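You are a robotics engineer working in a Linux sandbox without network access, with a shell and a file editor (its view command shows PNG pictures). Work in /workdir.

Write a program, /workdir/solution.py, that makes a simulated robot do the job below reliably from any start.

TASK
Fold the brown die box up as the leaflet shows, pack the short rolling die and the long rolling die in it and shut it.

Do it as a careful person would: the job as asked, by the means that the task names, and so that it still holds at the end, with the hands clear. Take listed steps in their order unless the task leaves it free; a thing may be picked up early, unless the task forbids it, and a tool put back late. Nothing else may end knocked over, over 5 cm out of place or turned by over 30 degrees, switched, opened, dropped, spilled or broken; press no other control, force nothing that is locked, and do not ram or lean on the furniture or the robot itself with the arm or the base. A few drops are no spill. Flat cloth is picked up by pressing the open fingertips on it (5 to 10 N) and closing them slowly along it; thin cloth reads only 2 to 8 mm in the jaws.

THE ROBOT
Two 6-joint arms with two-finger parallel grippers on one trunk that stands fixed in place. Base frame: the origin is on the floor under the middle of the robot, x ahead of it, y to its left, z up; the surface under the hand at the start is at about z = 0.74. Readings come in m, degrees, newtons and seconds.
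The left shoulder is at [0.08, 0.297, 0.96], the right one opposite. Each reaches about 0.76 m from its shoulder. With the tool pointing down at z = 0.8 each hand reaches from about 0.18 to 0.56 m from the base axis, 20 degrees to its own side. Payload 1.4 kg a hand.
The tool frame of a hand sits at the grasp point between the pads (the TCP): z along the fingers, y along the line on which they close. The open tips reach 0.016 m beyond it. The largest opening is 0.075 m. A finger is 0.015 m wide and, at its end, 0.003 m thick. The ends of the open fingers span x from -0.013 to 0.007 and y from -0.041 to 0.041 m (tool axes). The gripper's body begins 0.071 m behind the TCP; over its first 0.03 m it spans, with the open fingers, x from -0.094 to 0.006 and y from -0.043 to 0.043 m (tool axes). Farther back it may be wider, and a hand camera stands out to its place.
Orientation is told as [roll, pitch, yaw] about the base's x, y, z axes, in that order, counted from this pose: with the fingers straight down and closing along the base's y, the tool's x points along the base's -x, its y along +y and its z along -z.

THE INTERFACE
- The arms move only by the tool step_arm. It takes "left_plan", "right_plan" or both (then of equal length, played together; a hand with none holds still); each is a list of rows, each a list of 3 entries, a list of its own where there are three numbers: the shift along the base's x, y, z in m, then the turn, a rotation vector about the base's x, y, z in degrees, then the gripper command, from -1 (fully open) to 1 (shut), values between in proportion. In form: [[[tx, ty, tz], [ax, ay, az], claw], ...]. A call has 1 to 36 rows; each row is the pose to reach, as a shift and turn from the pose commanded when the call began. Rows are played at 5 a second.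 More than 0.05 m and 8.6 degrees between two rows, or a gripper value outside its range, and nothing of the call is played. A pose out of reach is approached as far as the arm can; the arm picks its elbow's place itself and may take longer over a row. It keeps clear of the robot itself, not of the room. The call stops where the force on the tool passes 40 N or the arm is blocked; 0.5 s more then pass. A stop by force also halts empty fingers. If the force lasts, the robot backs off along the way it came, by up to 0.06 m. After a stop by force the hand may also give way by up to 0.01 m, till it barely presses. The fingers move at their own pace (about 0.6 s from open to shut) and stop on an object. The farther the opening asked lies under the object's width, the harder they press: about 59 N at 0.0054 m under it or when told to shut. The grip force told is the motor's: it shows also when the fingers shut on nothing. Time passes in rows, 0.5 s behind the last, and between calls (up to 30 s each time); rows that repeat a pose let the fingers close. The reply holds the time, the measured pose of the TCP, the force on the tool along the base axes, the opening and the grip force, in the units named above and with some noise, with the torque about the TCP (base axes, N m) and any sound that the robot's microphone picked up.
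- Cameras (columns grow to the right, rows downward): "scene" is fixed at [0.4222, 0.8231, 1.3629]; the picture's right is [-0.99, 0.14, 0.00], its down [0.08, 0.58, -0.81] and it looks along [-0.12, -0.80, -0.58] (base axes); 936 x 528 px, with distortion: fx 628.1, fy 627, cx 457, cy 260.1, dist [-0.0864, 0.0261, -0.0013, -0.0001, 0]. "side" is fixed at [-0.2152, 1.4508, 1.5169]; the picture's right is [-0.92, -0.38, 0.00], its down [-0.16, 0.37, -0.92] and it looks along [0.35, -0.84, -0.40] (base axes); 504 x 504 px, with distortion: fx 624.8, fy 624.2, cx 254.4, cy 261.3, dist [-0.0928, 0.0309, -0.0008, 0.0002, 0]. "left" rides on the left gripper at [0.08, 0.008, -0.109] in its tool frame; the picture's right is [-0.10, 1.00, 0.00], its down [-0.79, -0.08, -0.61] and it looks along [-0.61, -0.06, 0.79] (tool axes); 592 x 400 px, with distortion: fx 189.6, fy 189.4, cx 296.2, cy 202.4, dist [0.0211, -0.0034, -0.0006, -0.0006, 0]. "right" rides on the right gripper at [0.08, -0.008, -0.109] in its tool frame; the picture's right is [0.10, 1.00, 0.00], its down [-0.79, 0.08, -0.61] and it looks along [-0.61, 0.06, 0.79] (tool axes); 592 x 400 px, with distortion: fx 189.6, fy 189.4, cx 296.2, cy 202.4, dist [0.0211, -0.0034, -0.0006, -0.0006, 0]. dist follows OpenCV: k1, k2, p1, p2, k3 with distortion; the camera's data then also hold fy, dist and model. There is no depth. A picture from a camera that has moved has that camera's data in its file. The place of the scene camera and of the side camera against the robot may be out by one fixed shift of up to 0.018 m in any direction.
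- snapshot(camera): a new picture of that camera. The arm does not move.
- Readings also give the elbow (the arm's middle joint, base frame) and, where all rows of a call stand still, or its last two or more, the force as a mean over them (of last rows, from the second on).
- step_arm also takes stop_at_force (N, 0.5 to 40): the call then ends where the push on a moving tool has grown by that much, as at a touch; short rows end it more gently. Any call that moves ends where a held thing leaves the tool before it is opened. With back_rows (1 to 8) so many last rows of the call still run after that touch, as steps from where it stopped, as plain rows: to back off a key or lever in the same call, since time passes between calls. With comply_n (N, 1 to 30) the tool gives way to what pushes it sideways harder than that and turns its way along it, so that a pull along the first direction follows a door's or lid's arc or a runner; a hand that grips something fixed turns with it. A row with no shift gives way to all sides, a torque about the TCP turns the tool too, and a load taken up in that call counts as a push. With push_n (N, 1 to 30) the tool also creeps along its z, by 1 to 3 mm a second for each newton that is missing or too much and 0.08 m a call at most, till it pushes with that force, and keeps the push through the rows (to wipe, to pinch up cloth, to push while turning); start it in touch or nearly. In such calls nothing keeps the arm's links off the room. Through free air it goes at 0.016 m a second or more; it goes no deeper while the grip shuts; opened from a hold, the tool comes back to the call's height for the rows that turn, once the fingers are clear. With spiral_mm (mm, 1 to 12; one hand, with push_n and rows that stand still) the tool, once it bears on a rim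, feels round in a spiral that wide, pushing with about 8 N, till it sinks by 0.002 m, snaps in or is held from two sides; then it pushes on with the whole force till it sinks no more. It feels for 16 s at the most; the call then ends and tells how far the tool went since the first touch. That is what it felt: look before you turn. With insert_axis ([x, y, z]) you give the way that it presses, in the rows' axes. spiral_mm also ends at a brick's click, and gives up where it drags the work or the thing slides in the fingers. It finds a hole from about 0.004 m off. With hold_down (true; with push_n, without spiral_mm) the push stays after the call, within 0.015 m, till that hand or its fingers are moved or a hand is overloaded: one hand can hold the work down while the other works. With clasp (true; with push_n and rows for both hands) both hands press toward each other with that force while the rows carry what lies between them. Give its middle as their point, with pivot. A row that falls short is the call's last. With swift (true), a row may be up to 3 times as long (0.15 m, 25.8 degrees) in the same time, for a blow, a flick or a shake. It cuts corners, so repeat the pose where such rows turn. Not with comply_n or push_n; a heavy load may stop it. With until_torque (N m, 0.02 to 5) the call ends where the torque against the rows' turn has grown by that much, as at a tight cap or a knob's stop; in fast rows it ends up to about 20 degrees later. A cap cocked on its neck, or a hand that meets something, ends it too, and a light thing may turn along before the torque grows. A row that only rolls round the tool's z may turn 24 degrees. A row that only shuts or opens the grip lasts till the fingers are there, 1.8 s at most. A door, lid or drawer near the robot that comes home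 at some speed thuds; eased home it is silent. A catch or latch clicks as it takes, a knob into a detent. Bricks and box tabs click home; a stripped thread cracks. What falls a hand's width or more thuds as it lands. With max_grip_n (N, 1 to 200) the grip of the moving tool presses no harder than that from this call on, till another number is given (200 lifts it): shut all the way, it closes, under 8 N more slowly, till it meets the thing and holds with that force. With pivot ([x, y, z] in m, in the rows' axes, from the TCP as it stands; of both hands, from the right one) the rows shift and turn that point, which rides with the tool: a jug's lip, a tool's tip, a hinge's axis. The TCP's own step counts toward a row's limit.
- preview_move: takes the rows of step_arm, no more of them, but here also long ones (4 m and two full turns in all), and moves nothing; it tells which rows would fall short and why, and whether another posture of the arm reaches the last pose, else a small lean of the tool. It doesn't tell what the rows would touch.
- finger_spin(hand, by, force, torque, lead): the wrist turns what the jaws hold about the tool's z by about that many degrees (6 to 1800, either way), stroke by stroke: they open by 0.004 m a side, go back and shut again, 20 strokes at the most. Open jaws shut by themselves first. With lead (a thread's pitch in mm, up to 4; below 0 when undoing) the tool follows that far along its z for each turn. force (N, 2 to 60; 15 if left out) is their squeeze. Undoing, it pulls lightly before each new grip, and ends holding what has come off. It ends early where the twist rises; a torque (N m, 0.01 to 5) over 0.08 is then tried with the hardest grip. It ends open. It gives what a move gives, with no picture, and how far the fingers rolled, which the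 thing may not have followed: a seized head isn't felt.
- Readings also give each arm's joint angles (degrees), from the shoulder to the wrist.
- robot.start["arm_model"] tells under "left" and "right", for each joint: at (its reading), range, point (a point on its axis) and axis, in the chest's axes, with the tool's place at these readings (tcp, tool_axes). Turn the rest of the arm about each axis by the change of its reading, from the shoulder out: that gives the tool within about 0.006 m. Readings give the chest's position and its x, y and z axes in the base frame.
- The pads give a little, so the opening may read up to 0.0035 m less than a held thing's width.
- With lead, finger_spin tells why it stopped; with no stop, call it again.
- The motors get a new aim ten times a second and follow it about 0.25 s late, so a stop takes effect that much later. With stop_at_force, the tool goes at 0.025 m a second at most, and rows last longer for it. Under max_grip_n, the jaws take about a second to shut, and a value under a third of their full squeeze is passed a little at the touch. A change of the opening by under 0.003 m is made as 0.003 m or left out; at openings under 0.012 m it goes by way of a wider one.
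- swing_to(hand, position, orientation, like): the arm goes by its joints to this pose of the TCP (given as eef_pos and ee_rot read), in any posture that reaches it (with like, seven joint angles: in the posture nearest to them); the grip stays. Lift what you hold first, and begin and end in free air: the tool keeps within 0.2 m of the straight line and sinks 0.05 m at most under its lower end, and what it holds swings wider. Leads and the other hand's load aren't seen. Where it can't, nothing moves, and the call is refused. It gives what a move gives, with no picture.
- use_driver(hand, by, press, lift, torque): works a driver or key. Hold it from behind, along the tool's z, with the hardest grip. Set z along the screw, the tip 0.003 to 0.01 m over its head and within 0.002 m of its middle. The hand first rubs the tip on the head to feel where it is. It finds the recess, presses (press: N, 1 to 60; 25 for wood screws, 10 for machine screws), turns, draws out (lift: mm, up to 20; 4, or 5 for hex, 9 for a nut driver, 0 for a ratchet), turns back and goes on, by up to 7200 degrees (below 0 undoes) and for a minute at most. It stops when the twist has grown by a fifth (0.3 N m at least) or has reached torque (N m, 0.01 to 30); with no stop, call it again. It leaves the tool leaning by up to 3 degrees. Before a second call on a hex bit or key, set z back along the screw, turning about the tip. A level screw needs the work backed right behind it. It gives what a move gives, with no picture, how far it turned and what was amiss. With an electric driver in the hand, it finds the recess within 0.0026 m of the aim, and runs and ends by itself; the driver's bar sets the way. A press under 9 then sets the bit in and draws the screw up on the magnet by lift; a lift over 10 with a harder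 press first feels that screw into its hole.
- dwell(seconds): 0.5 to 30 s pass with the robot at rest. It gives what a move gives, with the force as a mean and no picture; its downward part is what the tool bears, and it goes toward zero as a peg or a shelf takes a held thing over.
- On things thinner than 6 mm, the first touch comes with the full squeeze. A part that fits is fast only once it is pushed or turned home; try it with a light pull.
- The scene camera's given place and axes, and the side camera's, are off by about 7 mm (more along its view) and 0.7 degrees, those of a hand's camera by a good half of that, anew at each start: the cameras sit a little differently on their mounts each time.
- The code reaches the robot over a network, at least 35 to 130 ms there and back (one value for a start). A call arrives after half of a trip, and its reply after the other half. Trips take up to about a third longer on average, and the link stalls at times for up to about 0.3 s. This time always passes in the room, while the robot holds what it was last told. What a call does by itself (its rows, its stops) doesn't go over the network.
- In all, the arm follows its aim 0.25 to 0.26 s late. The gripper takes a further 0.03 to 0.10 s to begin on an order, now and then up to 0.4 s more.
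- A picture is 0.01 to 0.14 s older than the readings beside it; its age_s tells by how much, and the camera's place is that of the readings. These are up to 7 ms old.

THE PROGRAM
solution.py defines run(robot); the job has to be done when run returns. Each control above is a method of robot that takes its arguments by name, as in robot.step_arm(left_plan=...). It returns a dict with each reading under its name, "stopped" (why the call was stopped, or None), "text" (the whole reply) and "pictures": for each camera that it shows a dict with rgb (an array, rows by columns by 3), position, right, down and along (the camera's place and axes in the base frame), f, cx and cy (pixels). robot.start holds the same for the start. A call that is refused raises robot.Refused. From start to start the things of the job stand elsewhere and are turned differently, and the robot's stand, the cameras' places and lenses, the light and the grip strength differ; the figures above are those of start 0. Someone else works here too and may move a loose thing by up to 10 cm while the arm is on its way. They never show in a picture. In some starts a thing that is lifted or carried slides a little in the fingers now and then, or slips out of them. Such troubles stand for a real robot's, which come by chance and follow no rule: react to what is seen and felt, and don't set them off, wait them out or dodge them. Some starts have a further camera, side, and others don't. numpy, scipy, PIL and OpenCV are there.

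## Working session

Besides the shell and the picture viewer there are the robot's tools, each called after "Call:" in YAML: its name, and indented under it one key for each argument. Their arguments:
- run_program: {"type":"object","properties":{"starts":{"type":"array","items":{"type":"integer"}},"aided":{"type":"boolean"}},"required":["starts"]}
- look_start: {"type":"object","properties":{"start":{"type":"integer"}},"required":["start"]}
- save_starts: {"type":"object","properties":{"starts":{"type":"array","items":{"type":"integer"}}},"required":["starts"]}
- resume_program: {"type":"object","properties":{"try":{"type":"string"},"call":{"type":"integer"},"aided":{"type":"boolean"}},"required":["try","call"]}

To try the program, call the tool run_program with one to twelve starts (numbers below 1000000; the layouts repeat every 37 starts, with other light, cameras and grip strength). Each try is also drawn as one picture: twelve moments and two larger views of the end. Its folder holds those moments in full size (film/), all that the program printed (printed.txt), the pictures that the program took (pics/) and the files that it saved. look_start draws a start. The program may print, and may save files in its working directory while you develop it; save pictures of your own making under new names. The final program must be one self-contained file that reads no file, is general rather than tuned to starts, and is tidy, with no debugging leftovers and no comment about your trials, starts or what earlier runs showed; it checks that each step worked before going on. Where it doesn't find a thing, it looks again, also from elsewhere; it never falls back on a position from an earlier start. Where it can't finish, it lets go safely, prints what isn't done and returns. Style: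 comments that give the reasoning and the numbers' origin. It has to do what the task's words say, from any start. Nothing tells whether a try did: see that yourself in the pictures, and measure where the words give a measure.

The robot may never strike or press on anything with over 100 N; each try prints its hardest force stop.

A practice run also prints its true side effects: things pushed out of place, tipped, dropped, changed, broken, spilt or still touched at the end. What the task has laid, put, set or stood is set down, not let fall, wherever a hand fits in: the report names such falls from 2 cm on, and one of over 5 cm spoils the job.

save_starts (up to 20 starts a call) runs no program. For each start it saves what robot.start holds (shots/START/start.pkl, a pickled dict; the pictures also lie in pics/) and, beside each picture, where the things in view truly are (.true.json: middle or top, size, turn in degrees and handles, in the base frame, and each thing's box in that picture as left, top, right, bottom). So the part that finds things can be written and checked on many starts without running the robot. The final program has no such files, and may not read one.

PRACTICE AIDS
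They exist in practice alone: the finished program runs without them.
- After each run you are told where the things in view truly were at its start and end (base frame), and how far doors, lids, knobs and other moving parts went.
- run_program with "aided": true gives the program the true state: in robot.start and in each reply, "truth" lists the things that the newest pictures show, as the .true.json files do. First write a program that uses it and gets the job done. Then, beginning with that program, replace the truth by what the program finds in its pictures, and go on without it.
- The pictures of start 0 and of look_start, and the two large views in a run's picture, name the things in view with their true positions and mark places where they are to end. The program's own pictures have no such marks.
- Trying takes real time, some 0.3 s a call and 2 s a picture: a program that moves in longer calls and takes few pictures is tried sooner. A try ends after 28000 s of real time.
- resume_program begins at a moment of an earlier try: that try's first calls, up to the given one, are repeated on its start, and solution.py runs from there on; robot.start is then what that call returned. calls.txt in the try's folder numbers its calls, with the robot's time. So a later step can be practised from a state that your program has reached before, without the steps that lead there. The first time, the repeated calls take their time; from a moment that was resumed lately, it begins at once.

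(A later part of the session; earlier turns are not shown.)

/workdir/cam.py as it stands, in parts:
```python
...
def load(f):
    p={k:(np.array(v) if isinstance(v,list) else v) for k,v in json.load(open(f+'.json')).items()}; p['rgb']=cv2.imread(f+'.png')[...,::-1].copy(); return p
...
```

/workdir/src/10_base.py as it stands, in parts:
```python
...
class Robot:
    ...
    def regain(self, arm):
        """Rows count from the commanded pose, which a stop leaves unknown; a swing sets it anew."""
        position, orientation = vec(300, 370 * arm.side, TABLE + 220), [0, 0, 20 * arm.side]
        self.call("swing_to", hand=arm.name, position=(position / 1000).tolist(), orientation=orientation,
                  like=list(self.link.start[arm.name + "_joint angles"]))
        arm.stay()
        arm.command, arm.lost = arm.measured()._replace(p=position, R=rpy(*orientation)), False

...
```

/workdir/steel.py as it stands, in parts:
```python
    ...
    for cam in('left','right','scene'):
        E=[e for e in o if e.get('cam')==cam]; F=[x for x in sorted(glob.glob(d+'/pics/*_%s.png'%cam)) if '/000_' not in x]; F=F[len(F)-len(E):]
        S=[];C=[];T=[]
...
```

View /workdir/runs/064_start117/film.png

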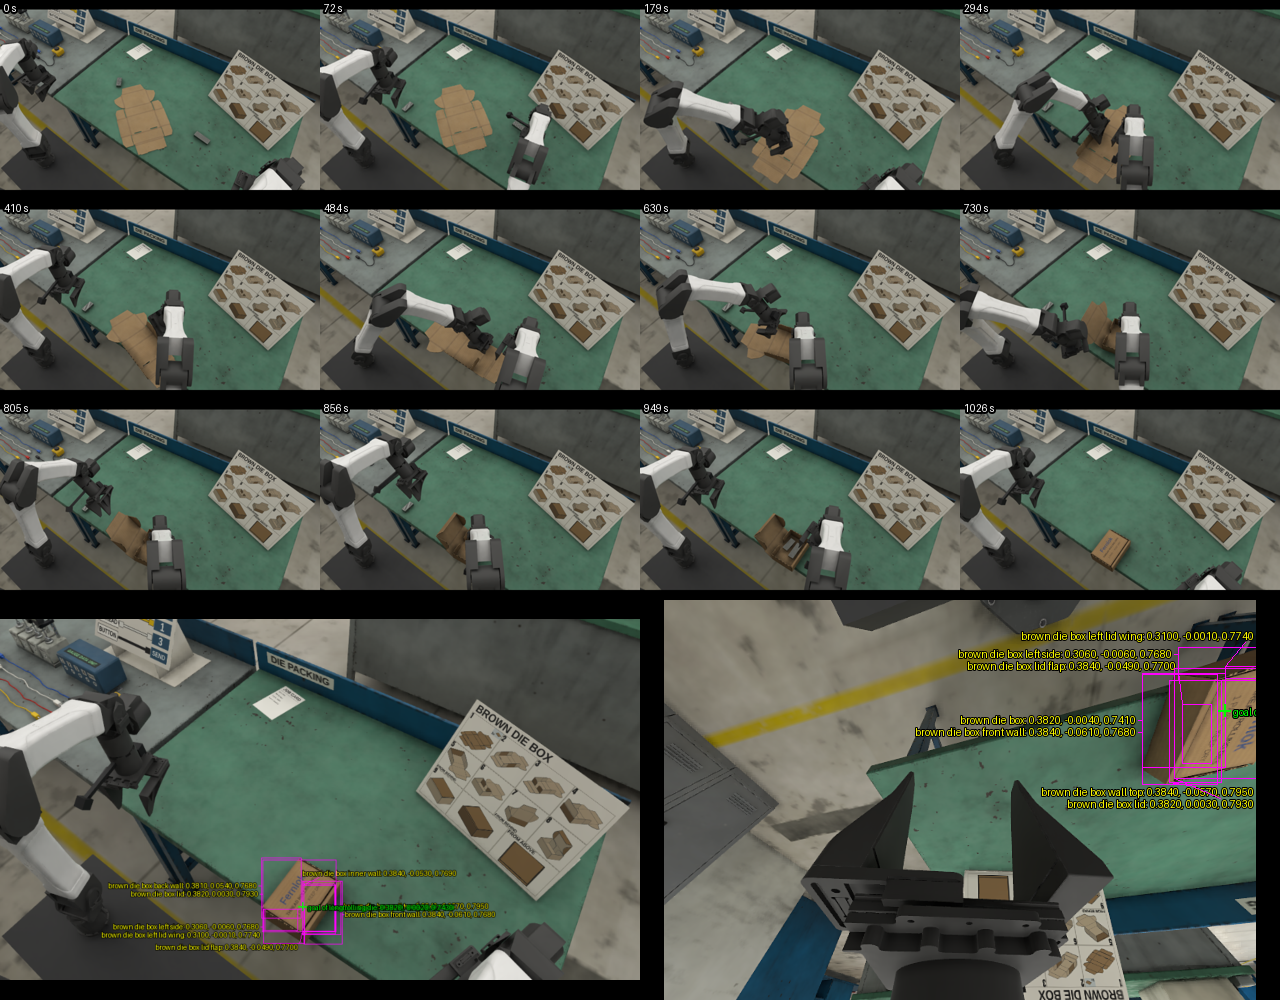

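```bash
cd /workdir && cp -r src old/src_064 && sed -n 25,95p runs/064_start117/calls.txt | cut -c1-170; ls runs/064_start117/pics | head -60 | tr '\n' ' '; cat mont.py
```

```text
25 49.7 s step_arm
26 51.1 s step_arm
27 52.3 s step_arm
28 56.5 s step_arm
29 57.3 s step_arm
30 60.9 s step_arm
31 66.4 s step_arm
32 66.5 s snapshot
33 67.7 s step_arm
34 70.8 s step_arm
35 71.8 s step_arm
36 73.3 s step_arm
37 74.3 s step_arm
38 75.6 s step_arm
39 76.4 s step_arm
40 77.3 s step_arm
41 78.9 s step_arm
42 80.7 s step_arm
43 85.7 s step_arm
44 86.4 s step_arm
45 92.0 s step_arm
46 92.1 s snapshot
47 96.7 s step_arm
48 96.7 s snapshot
49 97.7 s step_arm
50 105.5 s step_arm
51 109.7 s step_arm
52 109.7 s snapshot
53 110.7 s step_arm
54 114.2 s step_arm
55 115.3 s step_arm
56 119.9 s step_arm
57 121.3 s step_arm
58 122.6 s step_arm
59 125.9 s step_arm
60 126.7 s step_arm
61 129.7 s step_arm
62 129.7 s snapshot
63 129.8 s snapshot
64 129.8 s snapshot
65 135.3 s step_arm
66 143.3 s step_arm
67 147.7 s step_arm
68 151.6 s step_arm
69 151.7 s snapshot
70 151.7 s snapshot
71 151.8 s snapshot
72 156.2 s step_arm
73 163.4 s step_arm
74 167.2 s step_arm
75 167.2 s snapshot
76 167.3 s snapshot
77 167.3 s snapshot
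78 167.8 s snapshot
79 167.9 s snapshot
80 167.9 s snapshot
81 170.8 s step_arm
82 170.9 s snapshot
83 176.4 s step_arm
84 176.5 s snapshot
85 179.3 s step_arm
86 179.3 s snapshot
87 182.9 s step_arm
88 183.0 s snapshot
89 186.4 s step_arm
90 189.3 s step_arm
91 189.4 s snapshot
92 195.0 s step_arm
93 195.0 s snapshot
94 197.8 s step_arm
95 197.9 s snapshot
000_left.json 000_left.png 000_right.json 000_right.png 000_scene.json 000_scene.png 000_side.json 000_side.png 002_left.json 002_left.png 003_right.json 003_right.png 004_scene.json 004_scene.png 006_left.json 006_left.png 009_left.json 009_left.png 011_left.json 011_left.png 015_right.json 015_right.png 018_right.json 018_right.png 020_right.json 020_right.png 023_scene.json 023_scene.png 026_left.json 026_left.png 041_right.json 041_right.png 059_right.json 059_right.png 061_right.json 061_right.png 067_right.json 067_right.png 080_left.json 080_left.png 081_right.json 081_right.png 082_scene.json 082_scene.png 089_left.json 089_left.png 090_right.json 090_right.png 091_scene.json 091_scene.png 096_left.json 096_left.png 097_right.json 097_right.png 098_scene.json 098_scene.png 099_left.json 099_left.png 100_right.json 100_right.png import sys,cv2,numpy as np
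# usage: mont.py out cols scale file[:x0,y0,x1,y1] ...
out,cols,sc=sys.argv[1],int(sys.argv[2]),float(sys.argv[3]); ims=[]
for a in sys.argv[4:]:
    f,*c=a.split(':'); im=cv2.imread(f)
    if c: x0,y0,x1,y1=map(int,c[0].split(',')); im=im[y0:y1,x0:x1]
    im=cv2.resize(im,None,fx=sc,fy=sc,interpolation=cv2.INTER_CUBIC if sc>1 else cv2.INTER_AREA)
    cv2.putText(im,f.split('/')[-1][:-4],(4,14),0,.5,(0,255,255),1); ims.append(im)
h=max(i.shape[0] for i in ims);w=max(i.shape[1] for i in ims)
W=np.zeros((h*((len(ims)+cols-1)//cols),w*cols,3),'u1')
for k,i in enumerate(ims): W[k//cols*h:k//cols*h+i.shape[0],k%cols*w:k%cols*w+i.shape[1]]=i
cv2.imwrite(out,W)
```

```bash
cd /workdir && cat > endv.py <<'EOF'
"""python3 endv.py RUN: the shut box in each try's last two hand pictures"""
import sys,glob,json,cv2,numpy as np
ims=[]
for d in sorted(glob.glob('runs/%s_start*'%sys.argv[1])):
    row=[]
    for cam in 'left','right':
        f=sorted(glob.glob(d+'/pics/*_%s.png'%cam))[-1]; J=json.load(open(f[:-3]+'json')); im=cv2.imread(f)
        C=np.array([J['right'],J['down'],J['along']]); q=C@(np.array([.385,0,.77])-J['position'])
        x,y=int(J['cx']+J['f']*q[0]/q[2]),int(J['cy']+J['f']*q[1]/q[2]); im=cv2.copyMakeBorder(im,99,99,99,99,0)
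        row.append(cv2.resize(im[y+99-55:y+99+55,x+99-55:x+99+55],None,fx=2,fy=2,interpolation=cv2.INTER_CUBIC))
    t=np.hstack(row); cv2.putText(t,d.split('start')[1],(4,16),0,.6,(0,255,255),2); ims.append(t)
while len(ims)%3: ims.append(0*ims[0])
cv2.imwrite('v/end.png',np.vstack([np.hstack(ims[i:i+3]) for i in range(0,len(ims),3)]))
EOF
python3 endv.py 064
```

```text
(no output)
```

View /workdir/v/end.png

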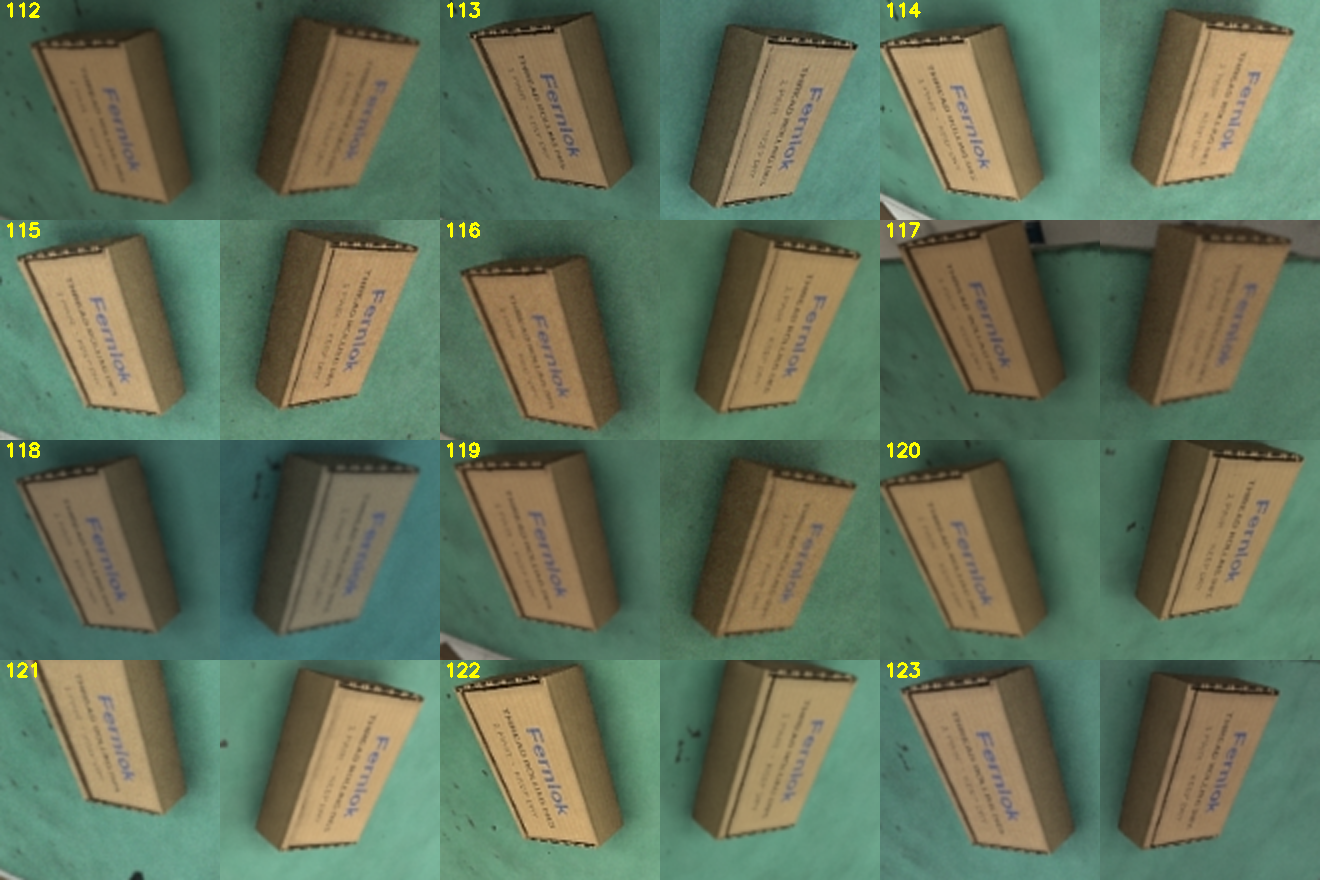

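Call:
run_program:
  starts: [124,125,126,127,128,129,130,131,132,133,134,135]

```text
start 124: the program ran to its end; ended at 1065 s after 462 calls; force stops 0; side effects: none; picture: runs/065_start124/film.png
truly, at the start (base frame, m): brown die box middle [0.464, 0.046, 0.741], turned 87.0 degrees; short rolling die middle [0.33, 0.235, 0.748], turned -157.0 degrees; brown die box inside top [0.462, 0.046, 0.743], turned 87.0 degrees; long rolling die middle [0.48, -0.147, 0.748], turned -144.0 degrees; brown die box right lid wing middle [0.306, 0.146, 0.741], turned to 0.0 degrees (shut 90.0, open 0.0); brown die box right back ear middle [0.388, 0.154, 0.741], turned to 0.0 degrees (shut 90.0, open 0.0); brown die box right side middle [0.47, 0.149, 0.741], turned to -0.0 degrees (shut 90.0, open 0.0); brown die box lid middle [0.303, 0.056, 0.741], turned to -0.0 degrees (shut 90.0, open 0.0); brown die box back wall middle [0.381, 0.051, 0.741], turned to -0.0 degrees (shut 90.0, open 0.0); brown die box lid flap middle [0.23, 0.06, 0.741], turned to -0.0 degrees (shut 90.0, open 0.0); brown die box right front ear middle [0.552, 0.144, 0.741], turned to -0.0 degrees (shut 90.0, open 0.0); brown die box left lid wing middle [0.295, -0.035, 0.741], turned to 0.0 degrees (shut 90.0, open 0.0); brown die box left back ear middle [0.375, -0.052, 0.741], turned to 0.0 degrees (shut 90.0, open 0.0); brown die box front wall middle [0.547, 0.041, 0.741], turned to -0.0 degrees (shut 90.0, open 0.0); brown die box left side middle [0.458, -0.057, 0.741], turned to -0.0 degrees (shut 90.0, open 0.0); brown die box wall top middle [0.577, 0.039, 0.741], turned to -0.0 degrees (shut 90.0, open 0.0)
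truly, at the end (base frame, m): brown die box middle [0.387, -0.012, 0.741], turned -2.0 degrees; short rolling die middle [0.405, 0.013, 0.751], turned -180.0 degrees; brown die box inside top [0.387, -0.01, 0.743], turned -2.0 degrees; long rolling die middle [0.394, -0.028, 0.751], turned 180.0 degrees; brown die box wall top middle [0.385, -0.065, 0.795], turned to 80.6 degrees (shut 90.0, open 0.0); brown die box left front ear middle [0.338, -0.064, 0.768], turned to 89.6 degrees (shut 90.0, open 0.0); brown die box front wall middle [0.385, -0.069, 0.768], turned to 89.5 degrees (shut 90.0, open 0.0); brown die box inner wall middle [0.385, -0.062, 0.769], turned to 98.5 degrees (shut 90.0, open 0.0); brown die box left back ear middle [0.341, 0.043, 0.768], turned to 89.5 degrees (shut 90.0, open 0.0); brown die box lid flap middle [0.385, -0.057, 0.771], turned to 86.6 degrees (shut 90.0, open 0.0); brown die box back wall middle [0.389, 0.046, 0.768], turned to 87.7 degrees (shut 90.0, open 0.0); brown die box right front ear middle [0.432, -0.067, 0.768], turned to 89.6 degrees (shut 90.0, open 0.0); brown die box left side middle [0.31, -0.009, 0.768], turned to 89.5 degrees (shut 90.0, open 0.0); brown die box right back ear middle [0.436, 0.04, 0.768], turned to 89.5 degrees (shut 90.0, open 0.0); brown die box left lid wing middle [0.315, -0.005, 0.775], turned to 89.4 degrees (shut 90.0, open 0.0); brown die box lid middle [0.387, -0.005, 0.794], turned to 93.2 degrees (shut 90.0, open 0.0)
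truly, parts that move: brown die box right lid wing turns from 90 (shut) to 0 (open) degrees: 0 at the start, 0 to 153 on the way, 90.6 at the end; brown die box right back ear turns from 90 (shut) to 0 (open) degrees: 0 at the start, -11 to 151.3 on the way, 89.5 at the end; brown die box right side turns from 90 (shut) to 0 (open) degrees: -0 at the start, -0 to 140 on the way, 89.5 at the end; brown die box lid turns from 90 (shut) to 0 (open) degrees: -0 at the start, -0.4 to 93.3 on the way, 93.2 at the end; brown die box back wall turns from 90 (shut) to 0 (open) degrees: -0 at the start, -0.5 to 90.5 on the way, 87.7 at the end; brown die box lid flap turns from 90 (shut) to 0 (open) degrees: -0 at the start, -15.7 to 124.6 on the way, 86.6 at the end; brown die box right front ear turns from 90 (shut) to 0 (open) degrees: -0 at the start, -11 to 152.5 on the way, 89.6 at the end; brown die box left lid wing turns from 90 (shut) to 0 (open) degrees: 0 at the start, 0 to 151.2 on the way, 89.4 at the end
Could not raise and lock the front wall: the tabs have not clicked home.
The box is folded, packed and shut.

start 125: the program ran to its end; ended at 990 s after 407 calls; force stops 0; side effects: none; picture: runs/065_start125/film.png
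truly, at the start (base frame, m): brown die box middle [0.314, -0.137, 0.741], turned -52.0 degrees; short rolling die middle [0.25, 0.11, 0.748], turned -54.0 degrees; brown die box inside top [0.315, -0.136, 0.743], turned -52.0 degrees; long rolling die middle [0.27, -0.358, 0.748], turned -20.0 degrees; brown die box right front ear middle [0.311, -0.269, 0.741], turned to -0.0 degrees (shut 90.0, open 0.0); brown die box left back ear middle [0.316, -0.005, 0.741], turned to 0.0 degrees (shut 90.0, open 0.0); brown die box left side middle [0.251, -0.055, 0.741], turned to -0.0 degrees (shut 90.0, open 0.0); brown die box right side middle [0.377, -0.218, 0.741], turned to -0.0 degrees (shut 90.0, open 0.0); brown die box left lid wing middle [0.388, 0.035, 0.741], turned to 0.0 degrees (shut 90.0, open 0.0); brown die box left front ear middle [0.185, -0.105, 0.741], turned to -0.0 degrees (shut 90.0, open 0.0); brown die box back wall middle [0.38, -0.086, 0.741], turned to -0.0 degrees (shut 90.0, open 0.0); brown die box front wall middle [0.248, -0.187, 0.741], turned to -0.0 degrees (shut 90.0, open 0.0); brown die box wall top middle [0.224, -0.206, 0.741], turned to -0.0 degrees (shut 90.0, open 0.0); brown die box inner wall middle [0.201, -0.224, 0.741], turned to -0.0 degrees (shut 90.0, open 0.0); brown die box lid middle [0.442, -0.038, 0.741], turned to -0.0 degrees (shut 90.0, open 0.0); brown die box right back ear middle [0.442, -0.168, 0.741], turned to 0.0 degrees (shut 90.0, open 0.0)
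truly, at the end (base frame, m): brown die box middle [0.384, 0.0, 0.741], turned 1.0 degrees; short rolling die middle [0.402, 0.028, 0.751], turned -1.0 degrees; brown die box inside top [0.384, 0.002, 0.743], turned 1.0 degrees; long rolling die middle [0.395, -0.014, 0.751], turned 3.0 degrees; leaflet middle [0.607, -0.422, 0.873], turned -115.0 degrees; brown die box wall top middle [0.385, -0.054, 0.795], turned to 86.8 degrees (shut 90.0, open 0.0); brown die box left front ear middle [0.338, -0.054, 0.768], turned to 89.6 degrees (shut 90.0, open 0.0); brown die box left back ear middle [0.336, 0.052, 0.768], turned to 89.5 degrees (shut 90.0, open 0.0); brown die box front wall middle [0.385, -0.057, 0.768], turned to 89.5 degrees (shut 90.0, open 0.0); brown die box back wall middle [0.383, 0.058, 0.768], turned to 87.6 degrees (shut 90.0, open 0.0); brown die box inner wall middle [0.385, -0.05, 0.769], turned to 92.4 degrees (shut 90.0, open 0.0); brown die box lid flap middle [0.385, -0.045, 0.772], turned to 87.2 degrees (shut 90.0, open 0.0); brown die box right front ear middle [0.433, -0.052, 0.768], turned to 89.6 degrees (shut 90.0, open 0.0); brown die box right back ear middle [0.431, 0.054, 0.768], turned to 89.4 degrees (shut 90.0, open 0.0); brown die box left lid wing middle [0.312, 0.003, 0.775], turned to 89.3 degrees (shut 90.0, open 0.0); brown die box left side middle [0.308, -0.002, 0.768], turned to 89.3 degrees (shut 90.0, open 0.0)
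truly, parts that move: brown die box right front ear turns from 90 (shut) to 0 (open) degrees: -0 at the start, -10.7 to 158.7 on the way, 89.6 at the end; brown die box left back ear turns from 90 (shut) to 0 (open) degrees: 0 at the start, -8.4 to 150.8 on the way, 89.5 at the end; brown die box left side turns from 90 (shut) to 0 (open) degrees: -0 at the start, -0 to 138.7 on the way, 89.3 at the end; brown die box right side turns from 90 (shut) to 0 (open) degrees: -0 at the start, -0 to 139.8 on the way, 89.4 at the end; brown die box left lid wing turns from 90 (shut) to 0 (open) degrees: 0 at the start, 0 to 151 on the way, 89.3 at the end; brown die box left front ear turns from 90 (shut) to 0 (open) degrees: -0 at the start, -8.4 to 158.1 on the way, 89.6 at the end; brown die box back wall turns from 90 (shut) to 0 (open) degrees: -0 at the start, -0.5 to 90.5 on the way, 87.6 at the end; brown die box front wall turns from 90 (shut) to 0 (open) degrees: -0 at the start, -0 to 91.5 on the way, 89.5 at the end
The box is folded, packed and shut.

start 126: the program ran to its end; ended at 929 s after 392 calls; force stops 0; side effects: none; picture: runs/065_start126/film.png
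truly, at the start (base frame, m): brown die box middle [0.395, 0.083, 0.741], turned -86.0 degrees; short rolling die middle [0.39, 0.341, 0.748], turned 163.0 degrees; brown die box inside top [0.397, 0.083, 0.743], turned -86.0 degrees; long rolling die middle [0.332, -0.185, 0.748], turned 48.0 degrees; brown die box right front ear middle [0.319, -0.026, 0.741], turned to -0.0 degrees (shut 90.0, open 0.0); brown die box right side middle [0.402, -0.02, 0.741], turned to -0.0 degrees (shut 90.0, open 0.0); brown die box left front ear middle [0.306, 0.18, 0.741], turned to -0.0 degrees (shut 90.0, open 0.0); brown die box front wall middle [0.312, 0.077, 0.741], turned to -0.0 degrees (shut 90.0, open 0.0); brown die box wall top middle [0.282, 0.075, 0.741], turned to -0.0 degrees (shut 90.0, open 0.0); brown die box left side middle [0.389, 0.185, 0.741], turned to -0.0 degrees (shut 90.0, open 0.0); brown die box right back ear middle [0.484, -0.015, 0.741], turned to 0.0 degrees (shut 90.0, open 0.0); brown die box inner wall middle [0.253, 0.073, 0.741], turned to -0.0 degrees (shut 90.0, open 0.0); brown die box left back ear middle [0.471, 0.191, 0.741], turned to 0.0 degrees (shut 90.0, open 0.0); brown die box back wall middle [0.478, 0.088, 0.741], turned to -0.0 degrees (shut 90.0, open 0.0); brown die box right lid wing middle [0.565, 0.002, 0.741], turned to 0.0 degrees (shut 90.0, open 0.0); brown die box left lid wing middle [0.553, 0.184, 0.741], turned to 0.0 degrees (shut 90.0, open 0.0)
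truly, at the end (base frame, m): brown die box middle [0.384, -0.009, 0.741], turned -2.0 degrees; short rolling die middle [0.402, 0.017, 0.751], turned 177.0 degrees; brown die box inside top [0.384, -0.007, 0.743], turned -2.0 degrees; long rolling die middle [0.397, -0.025, 0.751], turned 0.0 degrees; brown die box wall top middle [0.383, -0.062, 0.795], turned to 88.3 degrees (shut 90.0, open 0.0); brown die box left front ear middle [0.335, -0.06, 0.768], turned to 89.6 degrees (shut 90.0, open 0.0); brown die box front wall middle [0.382, -0.065, 0.768], turned to 89.5 degrees (shut 90.0, open 0.0); brown die box inner wall middle [0.383, -0.058, 0.768], turned to 90.9 degrees (shut 90.0, open 0.0); brown die box left back ear middle [0.339, 0.046, 0.768], turned to 89.5 degrees (shut 90.0, open 0.0); brown die box lid flap middle [0.383, -0.054, 0.771], turned to 86.5 degrees (shut 90.0, open 0.0); brown die box back wall middle [0.386, 0.049, 0.768], turned to 87.7 degrees (shut 90.0, open 0.0); brown die box right front ear middle [0.43, -0.063, 0.768], turned to 89.6 degrees (shut 90.0, open 0.0); brown die box right back ear middle [0.433, 0.043, 0.768], turned to 89.5 degrees (shut 90.0, open 0.0); brown die box left side middle [0.308, -0.006, 0.768], turned to 89.5 degrees (shut 90.0, open 0.0); brown die box left lid wing middle [0.313, -0.001, 0.775], turned to 90.2 degrees (shut 90.0, open 0.0); brown die box lid middle [0.385, -0.001, 0.793], turned to 93.3 degrees (shut 90.0, open 0.0)
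truly, parts that move: brown die box right front ear turns from 90 (shut) to 0 (open) degrees: -0 at the start, -11.2 to 154.9 on the way, 89.6 at the end; brown die box right side turns from 90 (shut) to 0 (open) degrees: -0 at the start, -0 to 140.1 on the way, 89.3 at the end; brown die box left front ear turns from 90 (shut) to 0 (open) degrees: -0 at the start, -7.4 to 154.7 on the way, 89.6 at the end; brown die box front wall turns from 90 (shut) to 0 (open) degrees: -0 at the start, -0.1 to 91.3 on the way, 89.5 at the end; brown die box wall top turns from 90 (shut) to 0 (open) degrees: -0 at the start, -0 to 112 on the way, 88.3 at the end; brown die box left side turns from 90 (shut) to 0 (open) degrees: -0 at the start, -0 to 138.3 on the way, 89.5 at the end; brown die box right back ear turns from 90 (shut) to 0 (open) degrees: 0 at the start, -11.2 to 151.9 on the way, 89.5 at the end; brown die box inner wall turns from 90 (shut) to 0 (open) degrees: -0 at the start, -4.6 to 110.1 on the way, 90.9 at the end
The box is folded, packed and shut.

start 127: the program ran to its end; ended at 929 s after 391 calls; force stops 0; side effects: none; picture: runs/065_start127/film.png
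truly, at the start (base frame, m): brown die box middle [0.42, 0.025, 0.741], turned -70.0 degrees; short rolling die middle [0.386, 0.296, 0.748], turned 36.0 degrees; brown die box inside top [0.421, 0.025, 0.743], turned -70.0 degrees; long rolling die middle [0.433, -0.21, 0.748], turned 154.0 degrees; brown die box right front ear middle [0.378, -0.1, 0.741], turned to -0.0 degrees (shut 90.0, open 0.0)
truly, at the end (base frame, m): brown die box middle [0.383, 0.002, 0.741], turned 1.0 degrees; short rolling die middle [0.405, 0.024, 0.751], turned -2.0 degrees; brown die box inside top [0.383, 0.004, 0.743], turned 1.0 degrees; long rolling die middle [0.395, -0.013, 0.751], turned -179.0 degrees; brown die box left back ear middle [0.335, 0.055, 0.768], turned to 89.5 degrees (shut 90.0, open 0.0); brown die box wall top middle [0.384, -0.051, 0.795], turned to 82.6 degrees (shut 90.0, open 0.0); brown die box left front ear middle [0.337, -0.052, 0.768], turned to 89.6 degrees (shut 90.0, open 0.0); brown die box back wall middle [0.382, 0.06, 0.768], turned to 87.7 degrees (shut 90.0, open 0.0); brown die box front wall middle [0.384, -0.054, 0.768], turned to 89.5 degrees (shut 90.0, open 0.0); brown die box inner wall middle [0.384, -0.047, 0.769], turned to 96.5 degrees (shut 90.0, open 0.0); brown die box lid flap middle [0.384, -0.043, 0.77], turned to 86.3 degrees (shut 90.0, open 0.0); brown die box right back ear middle [0.43, 0.057, 0.768], turned to 89.5 degrees (shut 90.0, open 0.0); brown die box right front ear middle [0.432, -0.05, 0.768], turned to 89.6 degrees (shut 90.0, open 0.0); brown die box left lid wing middle [0.311, 0.006, 0.775], turned to 90.0 degrees (shut 90.0, open 0.0); brown die box lid middle [0.383, 0.01, 0.793], turned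 to 93.5 degrees (shut 90.0, open 0.0); brown die box left side middle [0.307, 0.001, 0.768], turned to 89.5 degrees (shut 90.0, open 0.0)
truly, parts that move: brown die box right front ear turns from 90 (shut) to 0 (open) degrees: -0 at the start, -11.1 to 153.3 on the way, 89.6 at the end; brown die box left side turns from 90 (shut) to 0 (open) degrees: -0 at the start, -0 to 137.8 on the way, 89.5 at the end; brown die box left front ear turns from 90 (shut) to 0 (open) degrees: -0 at the start, -6.5 to 152.1 on the way, 89.6 at the end; brown die box left back ear turns from 90 (shut) to 0 (open) degrees: 0 at the start, -6.4 to 152.5 on the way, 89.5 at the end; brown die box left lid wing turns from 90 (shut) to 0 (open) degrees: 0 at the start, 0 to 151.9 on the way, 90 at the end; brown die box inner wall turns from 90 (shut) to 0 (open) degrees: -0 at the start, -5.8 to 106.2 on the way, 96.5 at the end; brown die box right side turns from 90 (shut) to 0 (open) degrees: -0 at the start, -0 to 140 on the way, 89.1 at the end; brown die box wall top turns from 90 (shut) to 0 (open) degrees: -0 at the start, -0 to 113.5 on the way, 82.6 at the end
The box is folded, packed and shut.

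start 128: the program ran to its end; ended at 919 s after 390 calls; force stops 0; side effects: none; picture: runs/065_start128/film.png
truly, at the start (base frame, m): brown die box middle [0.417, 0.073, 0.741], turned -89.0 degrees; short rolling die middle [0.523, 0.26, 0.748], turned -131.0 degrees; brown die box inside top [0.419, 0.073, 0.743], turned -89.0 degrees; long rolling die middle [0.256, -0.208, 0.748], turned 5.0 degrees; brown die box right front ear middle [0.336, -0.031, 0.741], turned to -0.0 degrees (shut 90.0, open 0.0); brown die box right side middle [0.419, -0.03, 0.741], turned to -0.0 degrees (shut 90.0, open 0.0); brown die box wall top middle [0.304, 0.071, 0.741], turned to -0.0 degrees (shut 90.0, open 0.0); brown die box front wall middle [0.334, 0.072, 0.741], turned to -0.0 degrees (shut 90.0, open 0.0); brown die box inner wall middle [0.274, 0.071, 0.741], turned to -0.0 degrees (shut 90.0, open 0.0); brown die box right back ear middle [0.501, -0.029, 0.741], turned to 0.0 degrees (shut 90.0, open 0.0); brown die box back wall middle [0.5, 0.074, 0.741], turned to -0.0 degrees (shut 90.0, open 0.0); brown die box right lid wing middle [0.582, -0.015, 0.741], turned to 0.0 degrees (shut 90.0, open 0.0); brown die box left front ear middle [0.333, 0.175, 0.741], turned to -0.0 degrees (shut 90.0, open 0.0); brown die box left side middle [0.415, 0.176, 0.741], turned to -0.0 degrees (shut 90.0, open 0.0); leaflet middle [0.632, -0.265, 0.873], turned -95.0 degrees; brown die box lid middle [0.578, 0.075, 0.741], turned to -0.0 degrees (shut 90.0, open 0.0)
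truly, at the end (base frame, m): brown die box middle [0.383, -0.005, 0.741], turned -1.0 degrees; short rolling die middle [0.405, 0.026, 0.751], turned 172.0 degrees; brown die box inside top [0.383, -0.003, 0.743], turned -1.0 degrees; long rolling die middle [0.394, -0.019, 0.751], turned 1.0 degrees; brown die box wall top middle [0.383, -0.058, 0.795], turned to 82.2 degrees (shut 90.0, open 0.0); brown die box left front ear middle [0.335, -0.057, 0.768], turned to 89.6 degrees (shut 90.0, open 0.0); brown die box left back ear middle [0.336, 0.049, 0.768], turned to 89.5 degrees (shut 90.0, open 0.0); brown die box front wall middle [0.383, -0.061, 0.768], turned to 89.5 degrees (shut 90.0, open 0.0); brown die box back wall middle [0.384, 0.053, 0.768], turned to 87.7 degrees (shut 90.0, open 0.0); brown die box inner wall middle [0.383, -0.054, 0.769], turned to 96.9 degrees (shut 90.0, open 0.0); brown die box lid flap middle [0.383, -0.05, 0.771], turned to 86.4 degrees (shut 90.0, open 0.0); leaflet middle [0.632, -0.265, 0.873], turned -95.0 degrees; brown die box right front ear middle [0.43, -0.059, 0.768], turned to 89.6 degrees (shut 90.0, open 0.0); brown die box right back ear middle [0.431, 0.048, 0.768], turned to 89.5 degrees (shut 90.0, open 0.0); brown die box left lid wing middle [0.311, 0.001, 0.775], turned to 89.9 degrees (shut 90.0, open 0.0); brown die box lid middle [0.383, 0.003, 0.793], turned to 93.4 degrees (shut 90.0, open 0.0)
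truly, parts that move: brown die box right front ear turns from 90 (shut) to 0 (open) degrees: -0 at the start, -9.2 to 152.7 on the way, 89.6 at the end; brown die box right side turns from 90 (shut) to 0 (open) degrees: -0 at the start, -0 to 139.1 on the way, 89.5 at the end; brown die box wall top turns from 90 (shut) to 0 (open) degrees: -0 at the start, -0 to 114.9 on the way, 82.2 at the end; brown die box front wall turns from 90 (shut) to 0 (open) degrees: -0 at the start, -0.1 to 91 on the way, 89.5 at the end; brown die box inner wall turns from 90 (shut) to 0 (open) degrees: -0 at the start, -6.5 to 107.2 on the way, 96.9 at the end; brown die box right back ear turns from 90 (shut) to 0 (open) degrees: 0 at the start, -9.2 to 151.8 on the way, 89.5 at the end; brown die box back wall turns from 90 (shut) to 0 (open) degrees: -0 at the start, -0.6 to 90.5 on the way, 87.7 at the end; brown die box right lid wing turns from 90 (shut) to 0 (open) degrees: 0 at the start, 0 to 151.8 on the way, 90.1 at the end
The box is folded, packed and shut.

start 129: the program ran to its end; ended at 986 s after 393 calls; force stops 0; side effects: none; picture: runs/065_start129/film.png
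truly, at the start (base frame, m): brown die box middle [0.457, -0.092, 0.741], turned 22.0 degrees; short rolling die middle [0.527, 0.174, 0.748], turned -86.0 degrees; brown die box inside top [0.456, -0.091, 0.743], turned 22.0 degrees; long rolling die middle [0.488, -0.364, 0.748], turned -68.0 degrees; brown die box lid flap middle [0.369, 0.125, 0.741], turned to -0.0 degrees (shut 90.0, open 0.0); brown die box left front ear middle [0.393, -0.208, 0.741], turned to -0.0 degrees (shut 90.0, open 0.0); brown die box right lid wing middle [0.479, 0.094, 0.741], turned to 0.0 degrees (shut 90.0, open 0.0); brown die box lid middle [0.396, 0.057, 0.741], turned to -0.0 degrees (shut 90.0, open 0.0); brown die box left lid wing middle [0.311, 0.025, 0.741], turned to 0.0 degrees (shut 90.0, open 0.0)
truly, at the end (base frame, m): brown die box middle [0.386, -0.005, 0.741], turned -2.0 degrees; short rolling die middle [0.405, 0.017, 0.751], turned -3.0 degrees; brown die box inside top [0.386, -0.003, 0.743], turned -2.0 degrees; long rolling die middle [0.395, -0.022, 0.751], turned -1.0 degrees; brown die box wall top middle [0.384, -0.058, 0.795], turned to 80.5 degrees (shut 90.0, open 0.0); brown die box left front ear middle [0.336, -0.057, 0.768], turned to 89.6 degrees (shut 90.0, open 0.0); brown die box front wall middle [0.384, -0.062, 0.768], turned to 89.5 degrees (shut 90.0, open 0.0); brown die box left back ear middle [0.34, 0.05, 0.768], turned to 89.5 degrees (shut 90.0, open 0.0); brown die box inner wall middle [0.384, -0.054, 0.769], turned to 98.6 degrees (shut 90.0, open 0.0); brown die box lid flap middle [0.384, -0.05, 0.772], turned to 87.0 degrees (shut 90.0, open 0.0); brown die box back wall middle [0.388, 0.053, 0.768], turned to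 87.6 degrees (shut 90.0, open 0.0); brown die box right front ear middle [0.431, -0.06, 0.768], turned to 89.6 degrees (shut 90.0, open 0.0); brown die box right back ear middle [0.435, 0.047, 0.768], turned to 89.5 degrees (shut 90.0, open 0.0); brown die box left lid wing middle [0.314, 0.002, 0.775], turned to 89.7 degrees (shut 90.0, open 0.0); brown die box left side middle [0.309, -0.002, 0.768], turned to 89.4 degrees (shut 90.0, open 0.0); brown die box lid middle [0.386, 0.002, 0.794], turned to 92.8 degrees (shut 90.0, open 0.0)
truly, parts that move: brown die box lid flap turns from 90 (shut) to 0 (open) degrees: -0 at the start, -15.7 to 112.9 on the way, 87 at the end; brown die box left front ear turns from 90 (shut) to 0 (open) degrees: -0 at the start, -10.4 to 151.8 on the way, 89.6 at the end; brown die box right lid wing turns from 90 (shut) to 0 (open) degrees: 0 at the start, 0 to 151.8 on the way, 89.9 at the end; brown die box lid turns from 90 (shut) to 0 (open) degrees: -0 at the start, -0.3 to 92.8 on the way, 92.8 at the end; brown die box left lid wing turns from 90 (shut) to 0 (open) degrees: 0 at the start, 0 to 151.6 on the way, 89.7 at the end; brown die box left side turns from 90 (shut) to 0 (open) degrees: -0 at the start, -0 to 139.7 on the way, 89.4 at the end; brown die box inner wall turns from 90 (shut) to 0 (open) degrees: -0 at the start, -6.8 to 110.1 on the way, 98.6 at the end; brown die box wall top turns from 90 (shut) to 0 (open) degrees: -0 at the start, -0 to 103.3 on the way, 80.5 at the end
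The box is folded, packed and shut.

start 130: the program ran to its end; ended at 924 s after 390 calls; force stops 0; side effects: none; picture: runs/065_start130/film.png
truly, at the start (base frame, m): brown die box middle [0.47, 0.12, 0.741], turned 174.0 degrees; short rolling die middle [0.54, 0.401, 0.748], turned 133.0 degrees; brown die box inside top [0.47, 0.118, 0.743], turned 174.0 degrees; long rolling die middle [0.577, -0.237, 0.748], turned -35.0 degrees; brown die box lid flap middle [0.447, -0.114, 0.741], turned to -0.0 degrees (shut 90.0, open 0.0); brown die box inner wall middle [0.484, 0.262, 0.741], turned to -0.0 degrees (shut 90.0, open 0.0); brown die box right front ear middle [0.375, 0.212, 0.741], turned to -0.0 degrees (shut 90.0, open 0.0); brown die box wall top middle [0.481, 0.232, 0.741], turned to -0.0 degrees (shut 90.0, open 0.0)
truly, at the end (base frame, m): brown die box middle [0.384, -0.006, 0.741], turned 2.0 degrees; short rolling die middle [0.396, 0.023, 0.751], turned 178.0 degrees; brown die box inside top [0.384, -0.004, 0.743], turned 2.0 degrees; long rolling die middle [0.394, -0.021, 0.751], turned 1.0 degrees; brown die box wall top middle [0.386, -0.059, 0.795], turned to 81.7 degrees (shut 90.0, open 0.0); brown die box left front ear middle [0.338, -0.06, 0.768], turned to 89.6 degrees (shut 90.0, open 0.0); brown die box left back ear middle [0.335, 0.046, 0.768], turned to 89.5 degrees (shut 90.0, open 0.0); brown die box front wall middle [0.386, -0.063, 0.768], turned to 89.5 degrees (shut 90.0, open 0.0); brown die box back wall middle [0.383, 0.052, 0.768], turned to 87.7 degrees (shut 90.0, open 0.0); brown die box inner wall middle [0.386, -0.055, 0.769], turned to 97.5 degrees (shut 90.0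, open 0.0); brown die box lid flap middle [0.385, -0.051, 0.769], turned to 85.4 degrees (shut 90.0, open 0.0); brown die box right front ear middle [0.433, -0.058, 0.768], turned to 89.6 degrees (shut 90.0, open 0.0); brown die box right back ear middle [0.43, 0.049, 0.768], turned to 89.5 degrees (shut 90.0, open 0.0); brown die box left side middle [0.308, -0.008, 0.768], turned to 89.7 degrees (shut 90.0, open 0.0); brown die box left lid wing middle [0.312, -0.003, 0.774], turned to 90.2 degrees (shut 90.0, open 0.0); brown die box lid middle [0.384, 0.001, 0.792], turned to 94.4 degrees (shut 90.0, open 0.0)
truly, parts that move: brown die box lid flap turns from 90 (shut) to 0 (open) degrees: -0 at the start, -18.9 to 113.9 on the way, 85.4 at the end; brown die box inner wall turns from 90 (shut) to 0 (open) degrees: -0 at the start, -4.1 to 110.9 on the way, 97.5 at the end; brown die box right front ear turns from 90 (shut) to 0 (open) degrees: -0 at the start, -11.6 to 155.5 on the way, 89.6 at the end; brown die box wall top turns from 90 (shut) to 0 (open) degrees: -0 at the start, -0 to 97 on the way, 81.7 at the end; brown die box right side turns from 90 (shut) to 0 (open) degrees: -0 at the start, -0 to 140.2 on the way, 89.1 at the end; brown die box front wall turns from 90 (shut) to 0 (open) degrees: -0 at the start, -0.1 to 90.4 on the way, 89.5 at the end; brown die box right back ear turns from 90 (shut) to 0 (open) degrees: 0 at the start, -11.5 to 152.6 on the way, 89.5 at the end; brown die box right lid wing turns from 90 (shut) to 0 (open) degrees: 0 at the start, 0 to 152.7 on the way, 90.4 at the end
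The box is folded, packed and shut.

start 131: the program ran to its end; ended at 953 s after 402 calls; force stops 0; side effects: none; picture: runs/065_start131/film.png
truly, at the start (base frame, m): brown die box middle [0.469, -0.079, 0.741], turned -109.0 degrees; short rolling die middle [0.556, 0.139, 0.748], turned 37.0 degrees; brown die box inside top [0.47, -0.08, 0.743], turned -109.0 degrees; long rolling die middle [0.566, -0.327, 0.748], turned -11.0 degrees
truly, at the end (base frame, m): brown die box middle [0.381, -0.012, 0.741], turned 2.0 degrees; short rolling die middle [0.399, 0.012, 0.751], turned -2.0 degrees; brown die box inside top [0.381, -0.011, 0.743], turned 2.0 degrees; long rolling die middle [0.39, -0.028, 0.751], turned 3.0 degrees; brown die box wall top middle [0.384, -0.066, 0.795], turned to 86.4 degrees (shut 90.0, open 0.0); brown die box left front ear middle [0.336, -0.068, 0.768], turned to 89.6 degrees (shut 90.0, open 0.0); brown die box front wall middle [0.384, -0.069, 0.768], turned to 89.5 degrees (shut 90.0, open 0.0); brown die box inner wall middle [0.384, -0.062, 0.769], turned to 92.8 degrees (shut 90.0, open 0.0); brown die box lid flap middle [0.383, -0.057, 0.771], turned to 86.6 degrees (shut 90.0, open 0.0); brown die box left back ear middle [0.332, 0.039, 0.768], turned to 89.5 degrees (shut 90.0, open 0.0); brown die box back wall middle [0.379, 0.045, 0.768], turned to 87.7 degrees (shut 90.0, open 0.0); brown die box right front ear middle [0.431, -0.064, 0.768], turned to 89.6 degrees (shut 90.0, open 0.0); brown die box left side middle [0.305, -0.016, 0.768], turned to 89.4 degrees (shut 90.0, open 0.0); brown die box right back ear middle [0.426, 0.043, 0.768], turned to 89.5 degrees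 (shut 90.0, open 0.0); brown die box left lid wing middle [0.309, -0.011, 0.775], turned to 89.0 degrees (shut 90.0, open 0.0); brown die box lid middle [0.381, -0.005, 0.794], turned to 93.2 degrees (shut 90.0, open 0.0)
truly, parts that move: brown die box right front ear turns from 90 (shut) to 0 (open) degrees: -0 at the start, -7.3 to 153.7 on the way, 89.6 at the end; brown die box right side turns from 90 (shut) to 0 (open) degrees: -0 at the start, -0 to 138.2 on the way, 90 at the end; brown die box right back ear turns from 90 (shut) to 0 (open) degrees: 0 at the start, -7.2 to 152 on the way, 89.5 at the end; brown die box front wall turns from 90 (shut) to 0 (open) degrees: -0 at the start, -0 to 91.5 on the way, 89.5 at the end; brown die box wall top turns from 90 (shut) to 0 (open) degrees: -0 at the start, -0 to 109.7 on the way, 86.4 at the end; brown die box inner wall turns from 90 (shut) to 0 (open) degrees: -0 at the start, -5 to 109.9 on the way, 92.8 at the end; brown die box right lid wing turns from 90 (shut) to 0 (open) degrees: 0 at the start, 0 to 152.3 on the way, 90.4 at the end; brown die box left front ear turns from 90 (shut) to 0 (open) degrees: -0 at the start, -8.4 to 151.9 on the way, 89.6 at the end
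The box is folded, packed and shut.

start 132: the program ran to its end; ended at 973 s after 406 calls; force stops 0; side effects: none; picture: runs/065_start132/film.png
truly, at the start (base frame, m): brown die box middle [0.288, -0.021, 0.741], turned -50.0 degrees; short rolling die middle [0.281, 0.254, 0.748], turned 92.0 degrees; brown die box inside top [0.289, -0.02, 0.743], turned -50.0 degrees; long rolling die middle [0.536, -0.045, 0.748], turned 179.0 degrees; brown die box left lid wing middle [0.357, 0.153, 0.741], turned to 0.0 degrees (shut 90.0, open 0.0); brown die box lid flap middle [0.469, 0.128, 0.741], turned to -0.0 degrees (shut 90.0, open 0.0); brown die box lid middle [0.412, 0.082, 0.741], turned to -0.0 degrees (shut 90.0, open 0.0); brown die box left back ear middle [0.286, 0.111, 0.741], turned to 0.0 degrees (shut 90.0, open 0.0); brown die box front wall middle [0.224, -0.074, 0.741], turned to -0.0 degrees (shut 90.0, open 0.0); brown die box wall top middle [0.201, -0.093, 0.741], turned to -0.0 degrees (shut 90.0, open 0.0); brown die box right front ear middle [0.29, -0.153, 0.741], turned to -0.0 degrees (shut 90.0, open 0.0); brown die box back wall middle [0.352, 0.032, 0.741], turned to -0.0 degrees (shut 90.0, open 0.0); brown die box inner wall middle [0.178, -0.112, 0.741], turned to 0.0 degrees (shut 90.0, open 0.0); brown die box right side middle [0.354, -0.1, 0.741], turned to -0.0 degrees (shut 90.0, open 0.0); brown die box left side middle [0.222, 0.059, 0.741], turned to -0.0 degrees (shut 90.0, open 0.0); brown die box right lid wing middle [0.472, 0.013, 0.741], turned to 0.0 degrees (shut 90.0, open 0.0)
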